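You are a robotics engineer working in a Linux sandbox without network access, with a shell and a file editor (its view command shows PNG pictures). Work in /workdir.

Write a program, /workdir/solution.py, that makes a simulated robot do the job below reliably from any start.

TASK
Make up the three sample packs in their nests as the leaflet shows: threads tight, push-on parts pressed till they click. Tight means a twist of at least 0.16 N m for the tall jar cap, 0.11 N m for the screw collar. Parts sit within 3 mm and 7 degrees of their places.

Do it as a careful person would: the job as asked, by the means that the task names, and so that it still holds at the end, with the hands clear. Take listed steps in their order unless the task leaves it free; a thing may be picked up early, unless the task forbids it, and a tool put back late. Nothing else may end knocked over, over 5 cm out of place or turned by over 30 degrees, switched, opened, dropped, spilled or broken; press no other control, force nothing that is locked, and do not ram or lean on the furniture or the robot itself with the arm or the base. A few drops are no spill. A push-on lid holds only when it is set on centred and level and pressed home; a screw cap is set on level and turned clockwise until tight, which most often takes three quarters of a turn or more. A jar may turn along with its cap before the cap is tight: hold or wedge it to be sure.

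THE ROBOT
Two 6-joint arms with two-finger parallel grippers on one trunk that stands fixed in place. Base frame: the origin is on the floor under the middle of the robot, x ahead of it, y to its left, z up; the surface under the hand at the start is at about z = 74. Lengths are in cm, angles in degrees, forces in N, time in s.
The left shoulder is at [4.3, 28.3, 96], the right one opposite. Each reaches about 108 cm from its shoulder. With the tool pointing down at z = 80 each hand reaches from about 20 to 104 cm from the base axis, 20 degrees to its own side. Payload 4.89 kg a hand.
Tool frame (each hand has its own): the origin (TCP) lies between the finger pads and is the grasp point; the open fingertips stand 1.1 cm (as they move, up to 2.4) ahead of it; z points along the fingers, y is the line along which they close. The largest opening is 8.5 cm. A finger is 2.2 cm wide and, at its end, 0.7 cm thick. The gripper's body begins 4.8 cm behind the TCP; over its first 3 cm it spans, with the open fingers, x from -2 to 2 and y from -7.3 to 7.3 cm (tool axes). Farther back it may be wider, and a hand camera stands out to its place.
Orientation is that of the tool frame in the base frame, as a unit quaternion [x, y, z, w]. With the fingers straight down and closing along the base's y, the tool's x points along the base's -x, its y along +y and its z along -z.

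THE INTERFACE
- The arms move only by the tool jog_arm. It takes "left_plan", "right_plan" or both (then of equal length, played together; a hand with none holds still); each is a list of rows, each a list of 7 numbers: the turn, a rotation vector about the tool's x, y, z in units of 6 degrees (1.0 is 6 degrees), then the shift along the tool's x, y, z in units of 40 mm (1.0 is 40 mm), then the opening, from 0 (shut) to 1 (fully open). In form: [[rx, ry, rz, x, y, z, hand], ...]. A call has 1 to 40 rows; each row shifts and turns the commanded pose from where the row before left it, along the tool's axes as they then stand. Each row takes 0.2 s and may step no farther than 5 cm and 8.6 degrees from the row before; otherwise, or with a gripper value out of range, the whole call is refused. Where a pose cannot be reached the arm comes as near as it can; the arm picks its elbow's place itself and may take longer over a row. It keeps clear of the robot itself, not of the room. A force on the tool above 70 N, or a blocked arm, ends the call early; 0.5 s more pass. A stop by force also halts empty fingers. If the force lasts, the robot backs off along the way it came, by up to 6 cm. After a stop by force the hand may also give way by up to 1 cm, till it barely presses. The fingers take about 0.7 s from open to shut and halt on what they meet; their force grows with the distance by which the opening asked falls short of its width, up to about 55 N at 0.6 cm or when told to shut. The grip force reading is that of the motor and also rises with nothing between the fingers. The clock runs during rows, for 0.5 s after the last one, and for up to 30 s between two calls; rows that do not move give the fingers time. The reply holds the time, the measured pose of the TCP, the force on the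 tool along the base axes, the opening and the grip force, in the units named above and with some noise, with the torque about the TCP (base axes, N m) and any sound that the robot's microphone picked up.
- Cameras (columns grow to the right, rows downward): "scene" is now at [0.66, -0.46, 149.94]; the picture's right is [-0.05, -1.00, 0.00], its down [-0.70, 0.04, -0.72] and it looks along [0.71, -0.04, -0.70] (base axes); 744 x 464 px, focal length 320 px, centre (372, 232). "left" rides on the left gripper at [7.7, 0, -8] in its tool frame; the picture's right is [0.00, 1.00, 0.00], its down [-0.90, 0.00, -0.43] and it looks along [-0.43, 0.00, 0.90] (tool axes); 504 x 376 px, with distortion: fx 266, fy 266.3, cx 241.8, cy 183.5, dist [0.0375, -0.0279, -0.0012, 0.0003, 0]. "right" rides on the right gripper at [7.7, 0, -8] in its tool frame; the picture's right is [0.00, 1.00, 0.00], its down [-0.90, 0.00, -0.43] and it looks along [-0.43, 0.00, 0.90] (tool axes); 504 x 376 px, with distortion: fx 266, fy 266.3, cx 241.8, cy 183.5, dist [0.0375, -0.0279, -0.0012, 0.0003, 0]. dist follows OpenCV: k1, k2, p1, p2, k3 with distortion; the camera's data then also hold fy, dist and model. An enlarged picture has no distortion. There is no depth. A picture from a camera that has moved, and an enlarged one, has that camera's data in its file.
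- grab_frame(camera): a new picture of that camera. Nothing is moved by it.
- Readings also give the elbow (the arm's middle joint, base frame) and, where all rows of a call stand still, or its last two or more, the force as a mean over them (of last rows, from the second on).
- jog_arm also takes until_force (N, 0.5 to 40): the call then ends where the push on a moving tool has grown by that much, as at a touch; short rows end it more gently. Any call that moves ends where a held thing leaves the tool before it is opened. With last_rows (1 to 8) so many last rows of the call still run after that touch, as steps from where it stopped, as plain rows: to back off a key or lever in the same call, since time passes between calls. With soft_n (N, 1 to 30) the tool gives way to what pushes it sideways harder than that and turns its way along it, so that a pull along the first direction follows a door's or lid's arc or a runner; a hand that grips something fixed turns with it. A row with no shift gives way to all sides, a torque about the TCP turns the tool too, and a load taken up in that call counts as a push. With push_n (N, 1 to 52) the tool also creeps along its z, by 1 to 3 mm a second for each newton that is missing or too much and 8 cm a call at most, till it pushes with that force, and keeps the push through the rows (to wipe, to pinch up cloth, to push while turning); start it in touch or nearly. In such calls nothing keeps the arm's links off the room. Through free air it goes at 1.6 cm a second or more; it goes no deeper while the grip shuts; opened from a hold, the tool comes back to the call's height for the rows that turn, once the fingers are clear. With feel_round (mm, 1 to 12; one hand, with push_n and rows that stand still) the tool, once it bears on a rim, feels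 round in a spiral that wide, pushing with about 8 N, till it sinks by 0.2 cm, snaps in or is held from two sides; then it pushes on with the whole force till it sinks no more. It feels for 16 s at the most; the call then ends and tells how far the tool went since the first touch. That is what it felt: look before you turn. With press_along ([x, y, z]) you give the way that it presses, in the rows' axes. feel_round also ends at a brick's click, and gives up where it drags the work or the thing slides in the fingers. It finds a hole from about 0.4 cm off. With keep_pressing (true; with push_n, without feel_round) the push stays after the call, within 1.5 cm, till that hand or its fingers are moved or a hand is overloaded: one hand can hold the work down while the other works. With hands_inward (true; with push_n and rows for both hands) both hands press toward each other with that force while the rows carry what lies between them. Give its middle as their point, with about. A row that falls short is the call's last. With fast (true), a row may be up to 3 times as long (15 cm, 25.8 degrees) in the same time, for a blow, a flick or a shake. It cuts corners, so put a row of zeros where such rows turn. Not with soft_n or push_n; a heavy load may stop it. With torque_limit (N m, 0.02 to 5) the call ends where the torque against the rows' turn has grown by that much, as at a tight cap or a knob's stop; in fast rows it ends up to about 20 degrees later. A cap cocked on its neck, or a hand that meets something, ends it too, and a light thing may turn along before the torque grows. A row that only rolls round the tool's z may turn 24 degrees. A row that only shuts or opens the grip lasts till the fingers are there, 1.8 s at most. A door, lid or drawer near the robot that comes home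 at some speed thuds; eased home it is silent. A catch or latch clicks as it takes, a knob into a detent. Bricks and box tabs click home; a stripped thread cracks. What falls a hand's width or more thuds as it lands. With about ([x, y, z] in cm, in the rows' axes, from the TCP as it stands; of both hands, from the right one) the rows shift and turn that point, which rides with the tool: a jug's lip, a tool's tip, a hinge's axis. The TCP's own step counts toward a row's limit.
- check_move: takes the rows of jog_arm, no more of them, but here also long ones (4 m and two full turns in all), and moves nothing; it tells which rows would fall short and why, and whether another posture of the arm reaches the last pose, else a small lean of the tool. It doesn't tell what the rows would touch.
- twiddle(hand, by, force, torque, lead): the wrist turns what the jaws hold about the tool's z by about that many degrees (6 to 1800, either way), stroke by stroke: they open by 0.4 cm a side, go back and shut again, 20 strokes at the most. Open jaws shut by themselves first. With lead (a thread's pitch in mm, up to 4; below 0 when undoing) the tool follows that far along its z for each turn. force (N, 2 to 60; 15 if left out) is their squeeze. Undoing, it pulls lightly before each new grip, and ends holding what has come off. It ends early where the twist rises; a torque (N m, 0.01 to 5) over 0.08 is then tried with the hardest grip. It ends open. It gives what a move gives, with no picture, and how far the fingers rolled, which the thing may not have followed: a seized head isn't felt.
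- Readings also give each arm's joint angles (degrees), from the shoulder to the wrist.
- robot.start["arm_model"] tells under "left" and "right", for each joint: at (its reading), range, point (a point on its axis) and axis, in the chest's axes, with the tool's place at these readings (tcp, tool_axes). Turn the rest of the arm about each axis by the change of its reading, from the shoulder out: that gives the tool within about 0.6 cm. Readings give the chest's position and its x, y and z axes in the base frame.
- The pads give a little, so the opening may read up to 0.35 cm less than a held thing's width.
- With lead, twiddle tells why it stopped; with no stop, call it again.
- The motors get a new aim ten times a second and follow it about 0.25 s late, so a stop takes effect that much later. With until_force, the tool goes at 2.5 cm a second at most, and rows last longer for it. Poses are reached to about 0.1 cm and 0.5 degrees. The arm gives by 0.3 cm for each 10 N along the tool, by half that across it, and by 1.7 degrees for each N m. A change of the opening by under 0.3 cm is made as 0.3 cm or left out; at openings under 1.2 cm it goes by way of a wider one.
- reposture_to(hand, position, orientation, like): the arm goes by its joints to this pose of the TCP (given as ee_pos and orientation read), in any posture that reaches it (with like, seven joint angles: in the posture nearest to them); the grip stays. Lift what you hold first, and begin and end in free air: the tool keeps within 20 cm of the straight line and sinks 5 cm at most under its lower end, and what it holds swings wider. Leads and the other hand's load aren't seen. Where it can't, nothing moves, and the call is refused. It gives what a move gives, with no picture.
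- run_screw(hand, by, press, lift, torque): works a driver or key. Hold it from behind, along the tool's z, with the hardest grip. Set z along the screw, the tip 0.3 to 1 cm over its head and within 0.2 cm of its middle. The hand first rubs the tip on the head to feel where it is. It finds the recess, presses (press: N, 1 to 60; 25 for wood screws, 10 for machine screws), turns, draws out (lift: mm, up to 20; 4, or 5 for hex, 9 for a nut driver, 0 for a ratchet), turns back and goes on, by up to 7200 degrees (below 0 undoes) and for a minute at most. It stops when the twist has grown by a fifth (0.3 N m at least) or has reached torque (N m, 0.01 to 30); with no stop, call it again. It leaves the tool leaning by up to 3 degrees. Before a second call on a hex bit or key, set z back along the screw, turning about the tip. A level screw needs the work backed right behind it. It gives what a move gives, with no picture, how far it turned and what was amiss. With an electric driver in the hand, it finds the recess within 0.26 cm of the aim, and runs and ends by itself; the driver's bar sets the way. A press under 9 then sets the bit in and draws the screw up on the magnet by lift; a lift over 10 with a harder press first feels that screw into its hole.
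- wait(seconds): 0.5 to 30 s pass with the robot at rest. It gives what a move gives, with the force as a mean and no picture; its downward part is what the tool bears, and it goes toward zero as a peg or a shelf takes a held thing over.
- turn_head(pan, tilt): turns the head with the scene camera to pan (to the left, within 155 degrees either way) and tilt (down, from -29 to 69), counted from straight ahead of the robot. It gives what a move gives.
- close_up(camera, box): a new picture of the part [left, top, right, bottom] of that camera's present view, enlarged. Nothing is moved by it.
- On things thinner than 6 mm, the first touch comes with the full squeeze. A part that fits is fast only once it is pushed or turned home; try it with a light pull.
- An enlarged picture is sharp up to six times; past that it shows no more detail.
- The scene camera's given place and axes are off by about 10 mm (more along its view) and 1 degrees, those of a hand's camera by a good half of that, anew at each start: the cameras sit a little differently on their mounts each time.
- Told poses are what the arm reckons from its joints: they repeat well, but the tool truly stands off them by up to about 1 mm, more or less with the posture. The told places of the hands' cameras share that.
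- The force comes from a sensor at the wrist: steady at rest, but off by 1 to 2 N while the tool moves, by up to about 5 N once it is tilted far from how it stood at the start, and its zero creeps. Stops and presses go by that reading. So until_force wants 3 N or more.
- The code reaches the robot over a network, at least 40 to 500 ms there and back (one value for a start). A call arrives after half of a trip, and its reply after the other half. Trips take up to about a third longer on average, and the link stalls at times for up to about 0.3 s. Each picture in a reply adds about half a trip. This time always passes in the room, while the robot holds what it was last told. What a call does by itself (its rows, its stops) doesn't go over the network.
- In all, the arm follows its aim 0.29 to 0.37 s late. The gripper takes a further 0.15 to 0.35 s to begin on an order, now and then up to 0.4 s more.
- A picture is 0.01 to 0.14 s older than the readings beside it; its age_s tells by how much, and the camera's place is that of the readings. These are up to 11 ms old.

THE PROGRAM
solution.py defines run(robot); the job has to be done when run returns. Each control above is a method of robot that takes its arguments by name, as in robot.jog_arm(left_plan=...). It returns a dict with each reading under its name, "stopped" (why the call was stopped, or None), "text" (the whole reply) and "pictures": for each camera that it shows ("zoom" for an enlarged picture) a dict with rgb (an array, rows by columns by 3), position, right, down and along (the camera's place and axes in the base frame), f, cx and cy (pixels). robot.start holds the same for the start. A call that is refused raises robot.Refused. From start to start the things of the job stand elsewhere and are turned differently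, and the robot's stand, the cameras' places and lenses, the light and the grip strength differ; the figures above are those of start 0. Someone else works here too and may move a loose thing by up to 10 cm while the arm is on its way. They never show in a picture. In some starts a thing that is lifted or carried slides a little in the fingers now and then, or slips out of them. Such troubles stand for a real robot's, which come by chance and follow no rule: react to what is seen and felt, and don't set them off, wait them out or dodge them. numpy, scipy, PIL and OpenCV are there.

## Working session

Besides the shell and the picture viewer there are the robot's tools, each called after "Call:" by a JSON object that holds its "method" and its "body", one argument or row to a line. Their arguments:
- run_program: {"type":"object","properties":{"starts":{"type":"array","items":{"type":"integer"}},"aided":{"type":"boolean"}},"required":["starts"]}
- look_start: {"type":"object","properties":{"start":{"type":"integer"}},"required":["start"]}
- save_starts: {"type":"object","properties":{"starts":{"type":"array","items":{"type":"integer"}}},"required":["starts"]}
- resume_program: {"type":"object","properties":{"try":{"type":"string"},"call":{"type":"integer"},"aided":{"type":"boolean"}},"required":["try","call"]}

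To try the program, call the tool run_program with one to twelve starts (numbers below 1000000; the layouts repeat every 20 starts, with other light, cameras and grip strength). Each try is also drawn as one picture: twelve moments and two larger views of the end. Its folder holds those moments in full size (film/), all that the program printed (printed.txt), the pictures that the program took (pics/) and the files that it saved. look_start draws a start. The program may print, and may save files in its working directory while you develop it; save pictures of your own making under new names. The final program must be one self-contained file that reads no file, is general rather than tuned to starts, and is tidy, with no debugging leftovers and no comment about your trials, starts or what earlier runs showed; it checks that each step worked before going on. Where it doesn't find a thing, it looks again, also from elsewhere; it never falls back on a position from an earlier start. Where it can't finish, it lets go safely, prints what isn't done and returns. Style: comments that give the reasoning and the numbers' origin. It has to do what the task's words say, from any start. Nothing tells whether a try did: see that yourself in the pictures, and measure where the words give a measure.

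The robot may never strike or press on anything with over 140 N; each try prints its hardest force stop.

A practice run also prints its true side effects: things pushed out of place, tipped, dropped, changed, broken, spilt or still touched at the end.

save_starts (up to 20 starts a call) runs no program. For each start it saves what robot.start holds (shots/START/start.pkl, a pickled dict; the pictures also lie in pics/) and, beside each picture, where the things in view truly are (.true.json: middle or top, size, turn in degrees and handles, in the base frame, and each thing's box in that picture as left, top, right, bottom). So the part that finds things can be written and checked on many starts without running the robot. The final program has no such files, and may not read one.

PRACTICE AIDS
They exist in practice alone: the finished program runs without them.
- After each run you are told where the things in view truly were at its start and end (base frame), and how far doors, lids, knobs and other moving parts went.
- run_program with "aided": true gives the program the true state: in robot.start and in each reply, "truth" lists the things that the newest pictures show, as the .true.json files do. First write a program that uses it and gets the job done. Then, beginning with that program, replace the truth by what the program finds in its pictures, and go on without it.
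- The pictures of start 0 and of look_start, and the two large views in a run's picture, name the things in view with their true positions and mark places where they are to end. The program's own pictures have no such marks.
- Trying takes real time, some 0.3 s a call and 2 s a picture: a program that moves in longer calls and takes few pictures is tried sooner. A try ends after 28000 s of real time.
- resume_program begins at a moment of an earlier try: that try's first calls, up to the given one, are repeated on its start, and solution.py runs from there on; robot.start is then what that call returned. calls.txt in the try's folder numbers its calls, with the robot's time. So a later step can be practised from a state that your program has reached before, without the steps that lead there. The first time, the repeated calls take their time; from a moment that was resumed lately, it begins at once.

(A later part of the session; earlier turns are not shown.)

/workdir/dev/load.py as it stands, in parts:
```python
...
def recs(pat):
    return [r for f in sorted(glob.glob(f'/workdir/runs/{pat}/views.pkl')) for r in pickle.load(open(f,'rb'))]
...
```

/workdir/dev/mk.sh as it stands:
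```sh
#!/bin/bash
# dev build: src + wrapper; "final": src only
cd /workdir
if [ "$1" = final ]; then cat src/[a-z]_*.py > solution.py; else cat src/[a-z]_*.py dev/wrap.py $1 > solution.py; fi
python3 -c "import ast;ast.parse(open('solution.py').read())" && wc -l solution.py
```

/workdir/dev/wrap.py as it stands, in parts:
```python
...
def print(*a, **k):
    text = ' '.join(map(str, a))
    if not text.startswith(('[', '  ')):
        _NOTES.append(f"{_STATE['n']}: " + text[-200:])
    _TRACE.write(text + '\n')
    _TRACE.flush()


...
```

Call:
{"method": "run_program", "body": {
  "starts": [60000,60004,60006,60010,60015,60016,60018,60019,60021,60028,60033,60037],
  "aided": true
}}

```text
start 60000: the program ran to its end; ended at 830 s after 383 calls; force stops 0; side effects: none; picture: runs/045_start60000/film.png
truly, at the start (base frame, cm): square jar middle [65.2, -4.5, 76.3], turned -47.0 degrees; refill pod middle [73.9, 32.5, 76.2], turned -28.0 degrees; sealing disc middle [97.5, 39.3, 75.0], turned -149.0 degrees; square bottle middle [94.3, -22.4, 78.0], turned 22.0 degrees; dip tube pump middle [82.9, -17.7, 79.2], turned -65.0 degrees; airless barrel middle [79.3, -39.3, 77.9], turned 155.0 degrees; follower piston middle [69.5, -13.6, 74.8], turned 4.0 degrees; tall jar cap middle [60.9, 15.8, 75.5], turned 42.0 degrees; screw collar middle [59.8, -22.8, 74.9], turned 29.0 degrees; spout head middle [86.1, -32.6, 75.0], turned 25.0 degrees; airless pump middle [72.5, -45.2, 75.8], turned 143.0 degrees; airless actuator middle [90.5, 40.4, 74.8], turned 143.0 degrees; blue overcap middle [85.5, 32.0, 75.5], turned 84.0 degrees; dip tube stand middle [82.9, -17.7, 77.6], turned -65.0 degrees; leaflet middle [105.7, 9.3, 87.3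], turned -85.0 degrees
truly, at the end (base frame, cm): square jar middle [78.5, 9.6, 77.7], turned -92.0 degrees; refill pod middle [78.5, 9.6, 78.2], turned -47.0 degrees; sealing disc middle [78.5, 9.5, 80.8], turned -165.0 degrees; square bottle middle [78.5, 1.0, 79.4], turned -92.0 degrees; airless barrel middle [78.5, -7.6, 79.3], turned -91.0 degrees; follower piston middle [78.6, -7.6, 76.6], turned 18.0 degrees; tall jar cap middle [78.5, 9.6, 80.7], turned -133.0 degrees; screw collar middle [78.5, 1.0, 83.0], turned 50.0 degrees; spout head middle [77.7, 1.0, 86.0], turned -89.0 degrees; airless pump middle [78.5, -7.6, 84.1], turned 173.0 degrees; blue overcap middle [78.5, -7.6, 85.8], turned 54.0 degrees
383: all three packs are made up

start 60004: the program ran to its end; ended at 736 s after 392 calls; force stops 0; side effects: none; picture: runs/045_start60004/film.png
truly, at the start (base frame, cm): square jar middle [70.6, 26.1, 76.3], turned -109.0 degrees; refill pod middle [74.9, 11.3, 76.2], turned -89.0 degrees; sealing disc middle [81.8, 30.0, 75.0], turned 102.0 degrees; square bottle middle [64.4, -56.3, 78.0], turned -147.0 degrees; dip tube pump middle [82.5, -40.1, 79.2], turned -109.0 degrees; airless barrel middle [51.3, -45.2, 77.9], turned 150.0 degrees; follower piston middle [73.3, -28.8, 74.8], turned -138.0 degrees; tall jar cap middle [54.8, -4.1, 75.5], turned 19.0 degrees; screw collar middle [75.5, -10.7, 74.9], turned 159.0 degrees; spout head middle [73.5, -35.6, 75.0], turned -164.0 degrees; airless pump middle [58.2, -20.7, 75.8], turned 61.0 degrees; airless actuator middle [61.0, 35.1, 74.8], turned 56.0 degrees; blue overcap middle [48.8, 11.6, 75.5], turned -14.0 degrees; dip tube stand middle [82.5, -40.1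, 77.6], turned -109.0 degrees
truly, at the end (base frame, cm): square jar middle [68.5, -0.4, 77.7], turned -92.0 degrees; refill pod middle [68.5, -0.4, 78.2], turned -105.0 degrees; sealing disc middle [68.5, -0.4, 80.8], turned 73.0 degrees; square bottle middle [68.5, -9.0, 79.4], turned -92.0 degrees; dip tube pump middle [68.5, -9.0, 81.4], turned -97.0 degrees; airless barrel middle [68.5, -17.6, 79.3], turned -90.0 degrees; follower piston middle [68.5, -17.7, 76.6], turned -130.0 degrees; tall jar cap middle [68.5, -0.4, 80.7], turned -153.0 degrees; screw collar middle [68.5, -9.0, 83.0], turned 164.0 degrees; spout head middle [67.6, -9.0, 86.0], turned -89.0 degrees; airless pump middle [68.5, -17.6, 84.1], turned 61.0 degrees; airless actuator middle [68.5, -17.6, 85.9], turned 11.0 degrees; blue overcap middle [68.5, -17.6, 85.8], turned -29.0 degrees
392: all three packs are made up

start 60006: the program ran to its end; ended at 752 s after 391 calls; force stops 0; side effects: none; picture: runs/045_start60006/film.png
truly, at the start (base frame, cm): square jar middle [60.5, 26.8, 76.3], turned -36.0 degrees; refill pod middle [64.4, 14.1, 76.2], turned -43.0 degrees; sealing disc middle [76.0, 31.0, 75.0], turned 163.0 degrees; square bottle middle [62.2, -29.8, 78.0], turned -127.0 degrees; dip tube pump middle [70.7, -38.1, 79.2], turned -84.0 degrees; airless barrel middle [53.3, -49.6, 77.9], turned -82.0 degrees; follower piston middle [56.4, -44.1, 74.8], turned 30.0 degrees; tall jar cap middle [46.9, 10.7, 75.5], turned -88.0 degrees; screw collar middle [69.9, -20.7, 74.9], turned 121.0 degrees; spout head middle [69.6, -14.7, 75.0], turned 118.0 degrees; airless pump middle [52.9, -38.4, 75.8], turned -89.0 degrees; airless actuator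 middle [73.4, 22.0, 74.8], turned 174.0 degrees; blue overcap middle [43.3, -11.1, 75.5], turned -136.0 degrees; dip tube stand middle [70.7, -38.1, 77.6], turned -84.0 degrees; leaflet middle [85.9, -10.3, 87.3], turned -84.0 degrees
truly, at the end (base frame, cm): square jar middle [58.5, -0.4, 77.7], turned -92.0 degrees; refill pod middle [58.5, -0.4, 78.2], turned -60.0 degrees; sealing disc middle [58.5, -0.4, 80.8], turned 137.0 degrees; square bottle middle [58.5, -9.0, 79.4], turned -92.0 degrees; dip tube pump middle [58.5, -9.0, 81.4], turned -55.0 degrees; airless barrel middle [58.5, -17.6, 79.3], turned -91.0 degrees; tall jar cap middle [58.5, -0.4, 80.7], turned 86.0 degrees; screw collar middle [58.5, -9.0, 83.0], turned 142.0 degrees; spout head middle [57.7, -9.0, 86.0], turned -89.0 degrees; airless pump middle [58.5, -17.6, 84.1], turned -76.0 degrees; airless actuator middle [58.5, -17.6, 85.9], turned 139.0 degrees; blue overcap middle [58.5, -17.6, 85.8], turned -137.0 degrees
391: all three packs are made up

start 60010: the program ran to its end; ended at 1010 s after 436 calls; force stops 0; side effects: none; picture: runs/045_start60010/film.png
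truly, at the start (base frame, cm): square jar middle [73.7, -11.4, 76.3], turned -16.0 degrees; refill pod middle [48.0, -18.7, 76.2], turned 168.0 degrees; sealing disc middle [50.0, 1.3, 75.0], turned 146.0 degrees; square bottle middle [58.1, -55.9, 78.0], turned -42.0 degrees; dip tube pump middle [75.2, -35.2, 79.2], turned -93.0 degrees; airless barrel middle [75.3, -52.0, 77.9], turned -37.0 degrees; follower piston middle [54.4, -26.4, 74.8], turned 84.0 degrees; tall jar cap middle [64.7, 32.8, 75.5], turned -129.0 degrees; screw collar middle [62.5, -31.5, 74.9], turned 7.0 degrees; spout head middle [55.4, -17.0, 75.0], turned 96.0 degrees; airless pump middle [40.6, -40.7, 75.8], turned 16.0 degrees; airless actuator middle [73.4, -4.1, 74.8], turned 26.0 degrees; blue overcap middle [77.3, 24.6, 75.5], turned 133.0 degrees; dip tube stand middle [75.2, -35.2, 77.6], turned -93.0 degrees
truly, at the end (base frame, cm): square jar middle [63.5, -0.4, 77.7], turned -92.0 degrees; refill pod middle [63.5, -0.4, 78.2], turned -178.0 degrees; sealing disc middle [63.5, -0.4, 80.8], turned 145.0 degrees; square bottle middle [63.5, -9.0, 79.4], turned -90.0 degrees; dip tube pump middle [63.4, -8.9, 81.4], turned -85.0 degrees; airless barrel middle [63.5, -17.6, 79.3], turned -92.0 degrees; follower piston middle [63.5, -17.7, 76.6], turned 95.0 degrees; tall jar cap middle [63.5, -0.4, 80.7], turned 30.0 degrees; screw collar middle [63.5, -9.0, 83.0], turned 35.0 degrees; spout head middle [62.5, -8.9, 86.0], turned -90.0 degrees; airless pump middle [63.5, -17.6, 84.1], turned 45.0 degrees; airless actuator middle [63.5, -17.6, 85.9], turned 24.0 degrees; blue overcap middle [63.5, -17.6, 85.8], turned 96.0 degrees
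69: trying again: the square bottle has shifted too far in the fingers
121: trying again: the airless barrel has slipped
436: all three packs are made up

start 60015: the program ran to its end; ended at 819 s after 426 calls; force stops 0; side effects: none; picture: runs/045_start60015/film.png
truly, at the start (base frame, cm): square jar middle [75.8, 25.1, 76.3], turned 48.0 degrees; refill pod middle [86.0, 37.7, 76.2], turned -176.0 degrees; sealing disc middle [57.5, 6.8, 75.0], turned 28.0 degrees; square bottle middle [76.1, -32.8, 78.0], turned 119.0 degrees; dip tube pump middle [82.2, -42.6, 79.2], turned -96.0 degrees; airless barrel middle [53.2, -44.7, 77.9], turned 115.0 degrees; follower piston middle [94.4, -41.8, 74.8], turned 78.0 degrees; tall jar cap middle [59.0, 19.8, 75.5], turned -78.0 degrees; screw collar middle [70.7, -48.3, 74.9], turned -13.0 degrees; spout head middle [49.1, -20.7, 75.0], turned -9.0 degrees; airless pump middle [66.9, -40.3, 75.8], turned -155.0 degrees; airless actuator middle [75.2, 13.6, 74.8], turned 100.0 degrees; blue overcap middle [63.4, -0.3, 75.5], turned 134.0 degrees; dip tube stand middle [82.2, -42.6, 77.6], turned -96.0 degrees
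truly, at the end (base frame, cm): square jar middle [73.5, -0.4, 77.7], turned -91.0 degrees; sealing disc middle [73.5, -0.4, 80.8], turned 24.0 degrees; square bottle middle [73.5, -9.0, 79.4], turned -92.0 degrees; airless barrel middle [73.5, -17.6, 79.3], turned -91.0 degrees; follower piston middle [73.6, -17.6, 76.6], turned 100.0 degrees; tall jar cap middle [73.5, -0.4, 80.7], turned 96.0 degrees; screw collar middle [73.5, -9.0, 83.0], turned 24.0 degrees; spout head middle [72.6, -9.0, 86.0], turned -90.0 degrees; airless pump middle [73.5, -17.6, 84.1], turned -140.0 degrees; airless actuator middle [73.5, -17.6, 85.9], turned -173.0 degrees; blue overcap middle [73.5, -17.6, 85.8], turned 119.0 degrees
144: trying again: the dip tube pump has slipped
385: trying again: the airless actuator is not where it was
426: all three packs are made up

start 60016: the program ran to its end; ended at 788 s after 399 calls; force stops 0; side effects: none; picture: runs/045_start60016/film.png
truly, at the start (base frame, cm): square jar middle [63.1, -3.9, 76.3], turned 18.0 degrees; refill pod middle [90.9, 19.8, 76.2], turned 122.0 degrees; sealing disc middle [55.5, 17.3, 75.0], turned -51.0 degrees; square bottle middle [66.5, -42.9, 78.0], turned 96.0 degrees; dip tube pump middle [79.9, -23.6, 79.2], turned -106.0 degrees; airless barrel middle [84.0, -8.6, 77.9], turned 163.0 degrees; follower piston middle [80.0, -30.6, 74.8], turned -59.0 degrees; tall jar cap middle [64.8, 29.9, 75.5], turned -176.0 degrees; screw collar middle [63.5, -27.0, 74.9], turned 174.0 degrees; spout head middle [60.0, -11.4, 75.0], turned -162.0 degrees; airless pump middle [62.8, -17.1, 75.8], turned 164.0 degrees; blue overcap middle [76.9, 21.4, 75.5], turned -27.0 degrees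; dip tube stand middle [79.9, -23.6, 77.6], turned -106.0 degrees
truly, at the end (base frame, cm): square jar middle [73.5, 9.6, 77.7], turned -92.0 degrees; refill pod middle [73.5, 9.6, 78.2], turned 123.0 degrees; sealing disc middle [73.5, 9.6, 80.7], turned -63.0 degrees; square bottle middle [73.5, 1.0, 79.4], turned -92.0 degrees; dip tube pump middle [73.5, 1.0, 81.4], turned -92.0 degrees; airless barrel middle [73.5, -7.6, 79.3], turned -91.0 degrees; follower piston middle [73.5, -7.6, 76.6], turned -43.0 degrees; tall jar cap middle [73.5, 9.6, 80.7], turned -5.0 degrees; screw collar middle [73.5, 1.0, 83.0], turned -165.0 degrees; spout head middle [72.6, 1.0, 86.0], turned -89.0 degrees; airless pump middle [73.5, -7.6, 84.1], turned 179.0 degrees; blue overcap middle [73.5, -7.6, 85.8], turned -57.0 degrees
399: all three packs are made up

start 60018: the program ran to its end; ended at 829 s after 411 calls; force stops 0; side effects: none; picture: runs/045_start60018/film.png
truly, at the start (base frame, cm): square jar middle [59.2, 31.4, 76.3], turned 128.0 degrees; refill pod middle [83.9, 3.3, 76.2], turned 152.0 degrees; sealing disc middle [80.2, 27.6, 75.0], turned 136.0 degrees; square bottle middle [48.4, -18.1, 78.0], turned 124.0 degrees; dip tube pump middle [75.1, -25.9, 79.2], turned -116.0 degrees; airless barrel middle [84.5, -7.6, 77.9], turned 63.0 degrees; follower piston middle [61.1, -24.8, 74.8], turned 66.0 degrees; tall jar cap middle [56.9, 14.5, 75.5], turned 12.0 degrees; spout head middle [62.2, -33.4, 75.0], turned 165.0 degrees; airless pump middle [93.2, -30.0, 75.8], turned 162.0 degrees; airless actuator middle [87.1, 14.6, 74.8], turned 163.0 degrees; blue overcap middle [87.9, 25.1, 75.5], turned -79.0 degrees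; dip tube stand middle [75.1, -25.9, 77.6], turned -116.0 degrees
truly, at the end (base frame, cm): square jar middle [73.5, 4.6, 77.7], turned -92.0 degrees; refill pod middle [73.5, 4.5, 78.2], turned 150.0 degrees; sealing disc middle [73.5, 4.5, 80.8], turned 120.0 degrees; square bottle middle [73.5, -4.0, 79.4], turned -92.0 degrees; airless barrel middle [73.5, -12.6, 79.3], turned -89.0 degrees; tall jar cap middle [73.5, 4.6, 80.7], turned -176.0 degrees; screw collar middle [73.5, -4.0, 83.0], turned -107.0 degrees; spout head middle [72.7, -4.0, 86.0], turned -89.0 degrees; airless pump middle [73.5, -12.6, 84.1], turned 177.0 degrees; airless actuator middle [73.5, -12.6, 85.9], turned 134.0 degrees; blue overcap middle [73.5, -12.6, 85.8], turned -109.0 degrees
47: trying again: the square jar is not where it was
411: all three packs are made up

start 60019: the program ran to its end; ended at 765 s after 394 calls; force stops 0; side effects: none; picture: runs/045_start60019/film.png
truly, at the start (base frame, cm): square jar middle [80.8, 7.1, 76.3], turned -132.0 degrees; refill pod middle [55.1, 43.3, 76.2], turned -115.0 degrees; sealing disc middle [81.7, 50.0, 75.0], turned -75.0 degrees; square bottle middle [72.2, -47.1, 78.0], turned 99.0 degrees; dip tube pump middle [73.4, -20.9, 79.2], turned -53.0 degrees; airless barrel middle [88.7, -34.7, 77.9], turned 150.0 degrees; follower piston middle [77.0, -28.5, 74.8], turned -117.0 degrees; tall jar cap middle [90.4, 31.1, 75.5], turned -160.0 degrees; screw collar middle [82.2, -20.4, 74.9], turned -67.0 degrees; spout head middle [61.8, -24.2, 75.0], turned 94.0 degrees; airless pump middle [58.0, -43.6, 75.8], turned -126.0 degrees; airless actuator middle [77.0, 41.7, 74.8], turned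 53.0 degrees; blue overcap middle [70.7, 26.8, 75.5], turned 53.0 degrees; dip tube stand middle [73.4, -20.9, 77.6], turned -53.0 degrees
truly, at the end (base frame, cm): square jar middle [68.5, 9.6, 77.7], turned -92.0 degrees; refill pod middle [68.5, 9.6, 78.2], turned -146.0 degrees; sealing disc middle [68.5, 9.5, 80.8], turned -107.0 degrees; square bottle middle [68.5, 1.0, 79.4], turned -90.0 degrees; dip tube pump middle [68.5, 1.1, 81.4], turned -44.0 degrees; airless barrel middle [68.5, -7.6, 79.3], turned -89.0 degrees; follower piston middle [68.5, -7.6, 76.6], turned -104.0 degrees; tall jar cap middle [68.5, 9.6, 80.7], turned -2.0 degrees; screw collar middle [68.5, 1.0, 83.0], turned -43.0 degrees; spout head middle [67.6, 1.1, 86.0], turned -91.0 degrees; airless pump middle [68.5, -7.6, 84.1], turned -96.0 degrees; airless actuator middle [68.5, -7.6, 85.9], turned 24.0 degrees; blue overcap middle [68.5, -7.6, 85.8], turned 23.0 degrees
394: all three packs are made up

start 60021: the program ran to its end; ended at 754 s after 390 calls; force stops 0; side effects: none; picture: runs/045_start60021/film.png
truly, at the start (base frame, cm): square jar middle [52.4, 20.0, 76.3], turned -69.0 degrees; refill pod middle [76.3, -8.7, 76.2], turned 98.0 degrees; sealing disc middle [50.6, 37.5, 75.0], turned -171.0 degrees; square bottle middle [46.5, -50.6, 78.0], turned 17.0 degrees; dip tube pump middle [81.5, -35.2, 79.2], turned -116.0 degrees; airless barrel middle [38.4, -32.1, 77.9], turned -135.0 degrees; follower piston middle [69.5, -42.5, 74.8], turned -136.0 degrees; tall jar cap middle [66.6, 13.8, 75.5], turned 99.0 degrees; screw collar middle [72.7, -18.5, 74.9], turned -65.0 degrees; spout head middle [62.8, -36.7, 75.0],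 turned -122.0 degrees; airless pump middle [61.7, -43.5, 75.8], turned -118.0 degrees; airless actuator middle [67.4, 22.2, 74.8], turned -137.0 degrees; blue overcap middle [67.9, 39.0, 75.5], turned 173.0 degrees; dip tube stand middle [81.5, -35.2, 77.6], turned -116.0 degrees
truly, at the end (base frame, cm): square jar middle [63.5, -0.4, 77.7], turned -92.0 degrees; refill pod middle [63.5, -0.4, 78.2], turned 115.0 degrees; sealing disc middle [63.5, -0.4, 80.8], turned 158.0 degrees; square bottle middle [63.5, -9.0, 79.4], turned -92.0 degrees; dip tube pump middle [63.5, -8.9, 81.4], turned -103.0 degrees; airless barrel middle [63.5, -17.6, 79.3], turned -92.0 degrees; tall jar cap middle [63.5, -0.4, 80.7], turned -87.0 degrees; screw collar middle [63.5, -9.0, 83.0], turned -46.0 degrees; spout head middle [62.6, -9.0, 86.0], turned -89.0 degrees; airless pump middle [63.5, -17.6, 84.1], turned -102.0 degrees; airless actuator middle [63.5, -17.6, 85.9], turned -166.0 degrees; blue overcap middle [63.5, -17.6, 85.8], turned 128.0 degrees
390: all three packs are made up

start 60028: the program ran to its end; ended at 852 s after 429 calls; force stops 0; side effects: none; picture: runs/045_start60028/film.png
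truly, at the start (base frame, cm): square jar middle [68.4, 38.6, 76.3], turned -98.0 degrees; refill pod middle [51.4, -2.6, 76.2], turned -58.0 degrees; sealing disc middle [51.1, 18.4, 75.0], turned 149.0 degrees; square bottle middle [76.6, -25.8, 78.0], turned 2.0 degrees; dip tube pump middle [74.0, -16.8, 79.2], turned -113.0 degrees; airless barrel middle [48.4, -39.4, 77.9], turned -143.0 degrees; follower piston middle [64.4, -35.6, 74.8], turned 124.0 degrees; tall jar cap middle [79.7, 27.3, 75.5], turned 100.0 degrees; screw collar middle [66.3, -44.8, 74.9], turned 96.0 degrees; spout head middle [74.9, -33.0, 75.0], turned 155.0 degrees; airless pump middle [47.6, -25.5, 75.8], turned -52.0 degrees; airless actuator middle [74.8, 9.5, 74.8], turned 34.0 degrees; blue overcap middle [55.8, 37.4, 75.5], turned 41.0 degrees; dip tube stand middle [74.0, -16.8, 77.6], turned -113.0 degrees
truly, at the end (base frame, cm): square jar middle [63.5, 14.6, 77.7], turned -92.0 degrees; refill pod middle [63.5, 14.6, 78.2], turned -43.0 degrees; sealing disc middle [63.5, 14.6, 80.8], turned 148.0 degrees; square bottle middle [63.5, 6.0, 79.4], turned -92.0 degrees; airless barrel middle [63.5, -2.6, 79.3], turned -90.0 degrees; tall jar cap middle [63.5, 14.6, 80.7], turned -90.0 degrees; screw collar middle [63.5, 6.0, 83.0], turned 148.0 degrees; spout head middle [62.7, 6.0, 86.0], turned -89.0 degrees; airless pump middle [63.5, -2.6, 84.1], turned -37.0 degrees; airless actuator middle [63.5, -2.6, 85.9], turned 19.0 degrees; blue overcap middle [63.5, -2.6, 85.8], turned 11.0 degrees
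68: trying again: the square bottle has slipped
429: all three packs are made up

start 60033: the program ran to its end; ended at 816 s after 410 calls; force stops 0; side effects: none; picture: runs/045_start60033/film.png
truly, at the start (base frame, cm): square jar middle [68.1, 4.8, 76.3], turned -2.0 degrees; refill pod middle [83.8, 24.2, 76.2], turned -125.0 degrees; sealing disc middle [65.5, 27.8, 75.0], turned 164.0 degrees; square bottle middle [99.7, -38.4, 78.0], turned -97.0 degrees; dip tube pump middle [75.4, -21.5, 79.2], turned -96.0 degrees; airless barrel middle [70.7, -40.5, 77.9], turned -89.0 degrees; follower piston middle [85.7, -35.3, 74.8], turned 19.0 degrees; tall jar cap middle [61.4, 41.9, 75.5], turned -159.0 degrees; screw collar middle [68.2, -8.7, 74.9], turned -177.0 degrees; spout head middle [87.4, -11.3, 75.0], turned -172.0 degrees; airless pump middle [68.3, -28.9, 75.8], turned 91.0 degrees; airless actuator middle [58.2, 17.5, 74.8], turned -29.0 degrees; blue overcap middle [75.9, 33.0, 75.5], turned 153.0 degrees; dip tube stand middle [75.4, -21.5, 77.6], turned -96.0 degrees
truly, at the end (base frame, cm): square jar middle [78.5, 9.6, 77.7], turned -92.0 degrees; refill pod middle [78.5, 9.6, 78.2], turned -140.0 degrees; sealing disc middle [78.5, 9.6, 80.8], turned 148.0 degrees; square bottle middle [78.5, 1.0, 79.4], turned -92.0 degrees; dip tube pump middle [78.5, 1.0, 81.4], turned -83.0 degrees; airless barrel middle [78.5, -7.6, 79.3], turned -89.0 degrees; follower piston middle [78.5, -7.6, 76.6], turned 38.0 degrees; tall jar cap middle [78.5, 9.6, 80.7], turned -3.0 degrees; screw collar middle [78.5, 1.0, 83.0], turned -155.0 degrees; spout head middle [77.7, 1.0, 86.0], turned -89.0 degrees; airless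 pump middle [78.5, -7.6, 84.1], turned 106.0 degrees; airless actuator middle [78.5, -7.6, 85.9], turned -44.0 degrees; blue overcap middle [78.5, -7.6, 85.8], turned 123.0 degrees
410: all three packs are made up

start 60037: the program ran to its end; ended at 717 s after 378 calls; force stops 0; side effects: none; picture: runs/045_start60037/film.png
truly, at the start (base frame, cm): square jar middle [56.1, 35.8, 76.3], turned 42.0 degrees; refill pod middle [78.1, -5.1, 76.2], turned -91.0 degrees; sealing disc middle [77.6, 24.8, 75.0], turned -73.0 degrees; square bottle middle [47.9, -10.7, 78.0], turned -67.0 degrees; dip tube pump middle [65.4, -33.4, 79.2], turned -121.0 degrees; airless barrel middle [55.5, -50.9, 77.9], turned 31.0 degrees; follower piston middle [57.6, -32.6, 74.8], turned 122.0 degrees; tall jar cap middle [67.2, 22.2, 75.5], turned 157.0 degrees; screw collar middle [60.6, -14.9, 74.9], turned 179.0 degrees; spout head middle [77.8, -14.0, 75.0], turned -86.0 degrees; airless pump middle [87.2, -35.6, 75.8], turned 44.0 degrees; airless actuator middle [43.7, 14.3, 74.8], turned -80.0 degrees; blue overcap middle [84.1, 32.3, 75.5], turned 157.0 degrees; dip tube stand middle [65.4, -33.4, 77.6], turned -121.0 degrees
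truly, at the end (base frame, cm): square jar middle [68.5, 9.6, 77.7], turned -92.0 degrees; refill pod middle [68.5, 9.6, 78.2], turned -78.0 degrees; sealing disc middle [68.6, 9.6, 80.8], turned -89.0 degrees; square bottle middle [68.5, 1.0, 79.4], turned -92.0 degrees; dip tube pump middle [68.5, 1.0, 81.4], turned -92.0 degrees; airless barrel middle [68.5, -7.6, 79.3], turned -88.0 degrees; tall jar cap middle [68.5, 9.6, 80.7], turned -29.0 degrees; screw collar middle [68.5, 1.0, 83.0], turned -157.0 degrees; spout head middle [67.7, 1.0, 86.0], turned -90.0 degrees; airless pump middle [68.5, -7.6, 84.1], turned 59.0 degrees; airless actuator middle [68.5, -7.6, 85.9], turned -94.0 degrees; blue overcap middle [68.5, -7.6, 85.8], turned 126.0 degrees
378: all three packs are made up
```

```bash
cd /workdir; grep -n -B7 -A16 'shifted too far' runs/045_start60010/trace.txt | cut -c1-190; echo; grep -n -B2 -A8 'dip tube pump has slipped' runs/045_start60015/trace.txt | cut -c1-190 | grep -v measure
```

```text
67-[  61  158.0]   plan -> right final=True pick yaw 48 slant 0 put yaw -0 slant 0 tilt 0 open 5.4 goal [63.53 -9.13 75.4 ]
68-[  64  164.3]     measure -> share 0.83 moved [-0.01 -0.07  0.08] [ 0.   -0.    0.83]
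69-[  66  169.8]     jog 9 {'until_force': 8} z 80.78 F [0.0, 0.3, -0.4] Tz -0.01 gap 5.44  
70-[  67  172.2]   take -> square bottle at [ 58.09 -55.9   78.04] yaw 49 tilt 0 ERR [-0.01  0.    0.04] yaw 1 truetilt 0 gap 3.83 hold [ 0.01  0.01  6.74 -0.05  0.1  -0.17]
71-[  69  177.1]       measure -> share 0.35 moved [-0.02  0.02 -0.39] [-0.   -0.06  0.1 ]
72-[  69  177.1]       measure -> share 0.54 moved [ 0.34  0.03 -1.1 ] [-0.03 -3.87 -0.17]
73-[  69  177.1]     check_hold -> False square bottle at [63.56 -9.11 82.26] yaw -0 tilt 0 ERR [0.36 0.09 1.06] yaw 1 truetilt 4 hold [0.01 0.01 6.74]
74:trying again: the square bottle has shifted too far in the fingers
75-[  69  177.1]   set_down [ 59.99 -45.01  74.01] tilt 0
76-[  71  182.4]       measure -> share 0.35 moved [ 0.   -0.03 -0.26] [-0.   -0.06  0.22]
77-[  71  182.4]       measure -> share 0.56 moved [ 0.21  0.   -1.  ] [-0.03 -3.46 -0.07]
78-[  71  182.4]     check_hold -> True square bottle at [ 60.07 -45.02  78.89] yaw -0 tilt 3 ERR [ 0.27  0.08 -0.01] yaw 1 truetilt 4 hold [-0.2   0.01  7.74]
79-[  73  187.5]     jog 27 {'until_force': 4} z 81.95 F [0.0, -0.1, 1.0] Tz -0.01 gap 3.83 stopped in row 7 (right hand): the force on the tool changed by as muc 
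80-[  84  215.0]     study -> True square bottle at [ 59.41 -45.16  78.  ] yaw -2 tilt 0 ERR [ 0.01 -0.06  0.  ] yaw -0 truetilt 0
81-[  84  215.0]   look_round -> True square bottle at [ 59.41 -45.16  78.  ] yaw -2 tilt 0 ERR [ 0.01 -0.06  0.  ] yaw -0 truetilt 0
82-[  86  230.5]     measure -> share 0.81 moved [-0.03  0.04 -0.03] [ 0.   -0.   -0.06]
83-[  86  230.5]   find_front -> square bottle at [ 59.38 -45.12  77.97] yaw -2 tilt 0 ERR [-0.02 -0.02 -0.03] yaw -0 truetilt 0
84-[  86  230.5]   plan -> right final=True pick yaw -2 slant 0 put yaw -0 slant 0 tilt 0 open 5.4 goal [63.53 -9.13 75.4 ]
85-[  89  237.0]     measure -> share 0.83 moved [-0.04 -0.02  0.07] [-0.   -0.    1.15]
86-[  91  242.6]     jog 9 {'until_force': 8} z 80.86 F [0.4, 0.2, -0.2] Tz 0.0 gap 5.44  
87-[  95  249.9]   take -> square bottle at [ 59.34 -45.14  78.04] yaw -1 tilt 0 ERR [-0.06  0.06  0.04] yaw 1 truetilt 0 gap 3.8 hold [ 0.   -0.04  6.82  0.34 -0.23 -0.2 ]
88-[  97  254.3]       measure -> share 0.79 moved [ 0.04  0.03 -0.01] [-0.01 -0.15 -0.91]
89-[  97  254.3]       measure -> share 0.85 moved [ 0.24  0.02 -0.06] [-0.01 -1.18  0.05]
90-[  97  254.3]     check_hold -> True square bottle at [63.62 -9.04 82.1 ] yaw -1 tilt 0 ERR [ 0.02  0.06 -0.  ] yaw -0 truetilt 0 hold [-0.04 -0.01  6.83]

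135-[ 143  316.8]   take -> dip tube pump at [ 82.24 -42.66  79.14] yaw 0 tilt 0 ERR [ 0.04  0.04 -0.06] yaw 7 truetilt 0 gap 1.27 hold [-0.01  0.06  9.39 -0.34  0.11 -0.23]
136-[ 144  317.9]   jog 16 {} z 91.82 F [0.0, 0.8, -0.3] Tz -0.01 gap 0.0 stopped in row 4 (right hand): the held thing left the tool; the comma 
137:trying again: the dip tube pump has slipped
139-[ 147  321.8]   look_round -> True dip tube pump at [ 82.2  -42.74  79.21] yaw -0 tilt 0 ERR [-0.   -0.04  0.01] yaw 9 truetilt 0
140-[ 147  321.8]   plan -> right final=True pick yaw -0 slant 0 put yaw 15 slant 0 tilt 0 open 2.9 goal [73.48 -9.1  76.9 ]
142-[ 151  329.9]     jog 6 {'until_force': 8} z 84.05 F [0.1, 0.7, 0.0] Tz 0.0 gap 2.88  
143-[ 155  334.7]   take -> dip tube pump at [ 82.25 -42.74  79.16] yaw 0 tilt 0 ERR [ 0.05 -0.04 -0.04] yaw 9 truetilt 1 gap 1.27 hold [ 0.04 -0.02  9.38  0.11 -0.11  0.34]
```

```bash
cd /workdir; cat dev/drop.py; for r in 62 65 67 69; do echo == $r; grep -n 'nowhere\|not done\|all three' runs/029_start$r/trace.txt | cut -c1-150 | uniq -f1 | head -4; done; cat dev/show.py | head -30
```

```text
# ---- dev: lets parts fall while they are carried or just over their seats
_DROP = dict(now=None, done=set(), rng=None, chance=1.0, only=None, hover=0.3, pending=False)
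_travel0, _jog0, _init0, _insert0 = Job.travel, Arm.jog, Job.__init__, Job.insert


def _init(self, robot):
    _init0(self, robot)
    _DROP['rng'] = np.random.default_rng(int(abs(sum(robot.start['left_ee_pos']) * 1000 + robot.start['pictures']['scene']['f'] * 1000 + robot.start['pictures']['left']['f'] * 1000)))


def _travel(self, arm, goal, opening=None):
    if arm.load and arm.load.name not in _DROP['done']:
        _DROP['done'].add(arm.load.name)
        if (arm.load.name in _DROP['only']) if _DROP['only'] else _DROP['rng'].random() < _DROP['chance']:
            if _DROP['rng'].random() < _DROP['hover']:
                _DROP['pending'] = True
            else:
                arm.move([shift(z=_DROP['rng'].uniform(1, 8)) @ arm.frame])
                _DROP['now'] = _DROP['rng'].uniform(0.15, 0.9)
    _travel0(self, arm, goal, opening)


def _insert(self, arm, goal):
    if _DROP['pending']:
        _DROP['pending'] = False
        if _DROP['rng'].random() < 0.5:
            arm.move([shift(z=arm.load.entry + 0.5) @ goal @ inverse(arm.hold)], step=1.0)
        _DROP['now'] = 0
    return _insert0(self, arm, goal)


def _jog(self, rows, **options):
    if _DROP['now'] is None:
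        return _jog0(self, rows, **options)
    if _DROP['now'] == 0:
        rows = [[0] * 6] * 4
    k, _DROP['now'] = max(int(len(rows) * _DROP['now']), 3), None
    wide = min((float(self.read('finger_gap')) + 1.2) / OPEN, 1)
    plan = [[*map(float, row), wide if i >= k - 1 else 0.0] for i, row in enumerate(rows[:k + 1])]
    self.readings.update(self.robot.jog_arm(**{f"{self.side}_plan": plan}))
    print(f"DROP {self.load.name} at {self.frame[:3, 3]}")
    self.readings.update(self.robot.jog_arm(**{f"{self.side}_plan": [[0, 0, 0, 0, 0, 0, wide]] * 2}))
    return _jog0(self, [[0] * 6])


Job.travel, Arm.jog, Job.__init__, Job.insert = _travel, _jog, _init, _insert
== 62
179:trying again: the dip tube pump is nowhere to be seen
488:not done: dip tube pump, screw collar, spout head
== 65
543:trying again: the airless actuator is nowhere to be seen
659:not done: airless actuator, blue overcap
== 67
692:all three packs are made up
== 69
455:all three packs are made up
"""show.py RUN lo hi [RUN lo hi ...]: raw hand pictures of those calls."""
exec(open('/workdir/dev/load.py').read())
exec(open('/workdir/dev/replay.py').read().split('def source')[0])
ims=[]
a=sys.argv[1:]
for d,lo,hi in zip(a[::3],a[1::3],a[2::3]):
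    f=Fake('/workdir/runs/'+d)
    for (n,k),p in sorted(f.files.items()):
        if int(lo)<=n<=int(hi) and k=='zoom':
            im=cv2.imread(p)[...,::-1]
            if f.log[n][1]['camera']!='scene': im=im[::-1,::-1]
            im=cv2.resize(im,(400,300),interpolation=cv2.INTER_AREA)
            cv2.putText(im,f'{d[-2:]}:{n}',(4,18),0,0.6,(255,255,0),2); ims.append(im)
sheet(ims,min(len(ims),4 if len(ims)%3 else 3) if len(ims)<=12 else 5,flip=False,sc=1 if len(ims)<=12 else 0.8)
```

```bash
cd /workdir; export OPENBLAS_NUM_THREADS=1; grep -B16 -m1 'nowhere' runs/029_start62/trace.txt | cut -c1-170 | grep -v measure | head -9; echo; grep -B22 -m1 'nowhere' runs/029_start65/trace.txt | cut -c1-170 | grep -v measure | head -10; python3 - <<'E'
import pickle
for r,name in (('62','dip tube pump'),('65','airless actuator')):
    R=pickle.load(open(f'runs/029_start{r}/recs.pkl','rb'))
    print(r,R[-1]['truth'][name], R[-1]['frames']['fixture'][:3,3])
    print([(x['n'],x['callers'][0]) for x in R if x['part']==name][:22])
E
```

```text
[ 206  479.1]   look_round -> False dip tube pump at [74.75  1.96 78.5 ] yaw 0 tilt 0 ERR [-0.25  1.86  0.7 ] yaw 15 truetilt 81
[ 216  503.8]   look_round -> False dip tube pump at [ 70.62 -62.22  74.89] yaw 65 tilt 84 ERR [ -4.38 -62.32  -2.91] yaw 80 truetilt 81
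[ 223  527.8]   study -> False dip tube pump at [73.9   8.61 87.9 ] yaw 0 tilt 0 ERR [-1.1   8.51 10.1 ] yaw 15 truetilt 81
[ 225  559.2]   look_round -> False dip tube pump: none
[ 227  564.8]   look_round -> False dip tube pump: none
[ 229  568.8]   look_round -> False dip tube pump: none
[ 231  573.8]   look_round -> False dip tube pump: none
[ 233  579.1]   look_round -> False dip tube pump: none
[ 235  582.8]   look_round -> False dip tube pump: none

[ 795 2124.7]   plan -> left final=True pick yaw 0 slant 0 put yaw -30 slant 0 tilt 0 open 3.8 goal [ 63.47 -17.68  85.1 ]
[ 799 2134.3]     jog 4 {'until_force': 8} z 76.69 F [0.1, 0.3, 0.5] Tz 0.0 gap 3.75  
[ 801 2137.6]   take -> airless actuator at [58.29 22.55 74.81] yaw 0 tilt 0 ERR [-0.01 -0.05  0.01] yaw 40 truetilt 0 gap 2.16 hold [ 0.01 -0.01  2.74  0.23 -0.23  0.34]
DROP airless actuator at [61.32 -1.65 88.04]
trying again: the airless actuator has slipped
[ 808 2157.4]   look_round -> False airless actuator at [61.29 -1.61 74.81] yaw 0 tilt 0 ERR [ 0.69 -6.31 -0.78] yaw 63 truetilt 0
[ 818 2172.5]   look_round -> False airless actuator at [ 66.14 -67.58  75.1 ] yaw 135 tilt 90 ERR [  5.54 -72.28  -0.5 ] yaw -162 truetilt 0
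[ 824 2191.6]   study -> False airless actuator at [ 64.43 -20.07  86.71] yaw 0 tilt 0 ERR [  3.83 -24.77  11.11] yaw 63 truetilt 0
[ 827 2218.3]   look_round -> False airless actuator: none
[ 829 2222.7]   look_round -> False airless actuator: none
62 {'name': 'dip tube pump', 'centre': [75.0, 0.1, 77.8], 'size': [2.2, 2.2, 9.0], 'yaw': -106.0, 'tilt': 81, 'foot_top_z': [75.6, 79.9]} [73.50658067  6.03016919 74.        ]
[(194, 'look_round'), (196, 'confirm'), (206, 'look_round'), (216, 'look_round'), (219, 'study'), (221, 'study'), (223, 'study'), (225, 'look_round'), (227, 'look_round'), (229, 'look_round'), (231, 'look_round'), (233, 'look_round'), (235, 'look_round'), (238, 'look_round'), (240, 'look_round'), (242, 'look_round'), (244, 'look_round'), (246, 'look_round'), (248, 'look_round'), (250, 'study'), (252, 'study'), (254, 'study')]
65 {'name': 'airless actuator', 'centre': [60.6, 4.7, 75.6], 'size': [2.2, 2.2, 1.6], 'yaw': -153.0, 'tilt': 0, 'foot_top_z': [74.8, 76.4]} [63.45541559 -9.0800902  74.        ]
[(795, 'look_round'), (797, 'confirm'), (808, 'look_round'), (818, 'look_round'), (820, 'study'), (822, 'study'), (824, 'study'), (827, 'look_round'), (829, 'look_round'), (831, 'look_round'), (833, 'look_round'), (835, 'look_round'), (837, 'look_round'), (839, 'study'), (841, 'study'), (843, 'study'), (846, 'look_round'), (848, 'look_round'), (850, 'look_round'), (852, 'look_round'), (854, 'look_round'), (864, 'look_round')]
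```

```bash
cd /workdir; export OPENBLAS_NUM_THREADS=1; python3 dev/show.py 029_start62 206 206 029_start62 219 221 029_start65 808 808 029_start65 827 829
```

```text
(no output)
```

View /tmp/a.png

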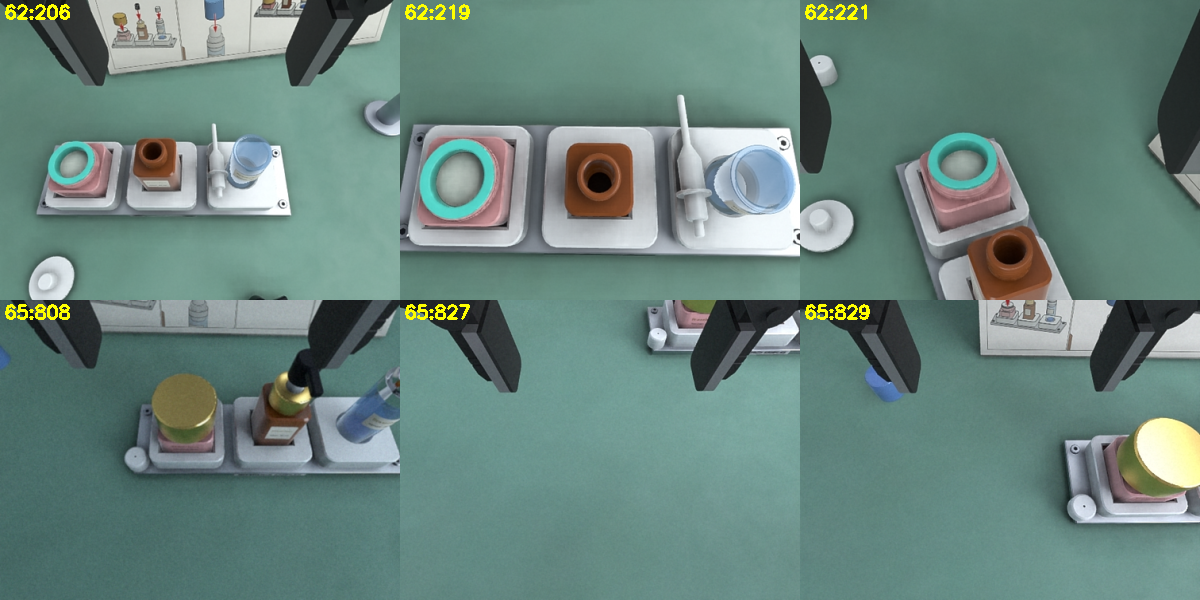

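```bash
cd /workdir; dev/mk.sh final; cmp solution.py /tmp/final_v7.py && echo same; grep -nE 'open\(|pickle|truth|import ' solution.py; grep -niE '#.*\b(start|trial|run|tried|earlier|debug)' solution.py
```

```text
1928 solution.py
same
9:from dataclasses import dataclass
10:from itertools import product
12:import cv2
13:import numpy as np
14:from scipy.optimize import least_squares
15:from scipy.spatial.transform import Rotation
761:    # Trial poses first, so that the fit does not settle on a neighbouring edge.
894:        # The last joint starts out where it would stand for a tool that points straight down.
961:            # After a push the rows start from an aim that lies deeper than the hand.
1401:            # Each view starts from where those before it put the fixture; the first, from its silhouette.
1705:        # A chamfer that guides the part adds some newtons of drag, so a stop is tried again harder.
1782:            # A running thread drags with 0.03 N m over what the sensor reads with the fingers open.
```

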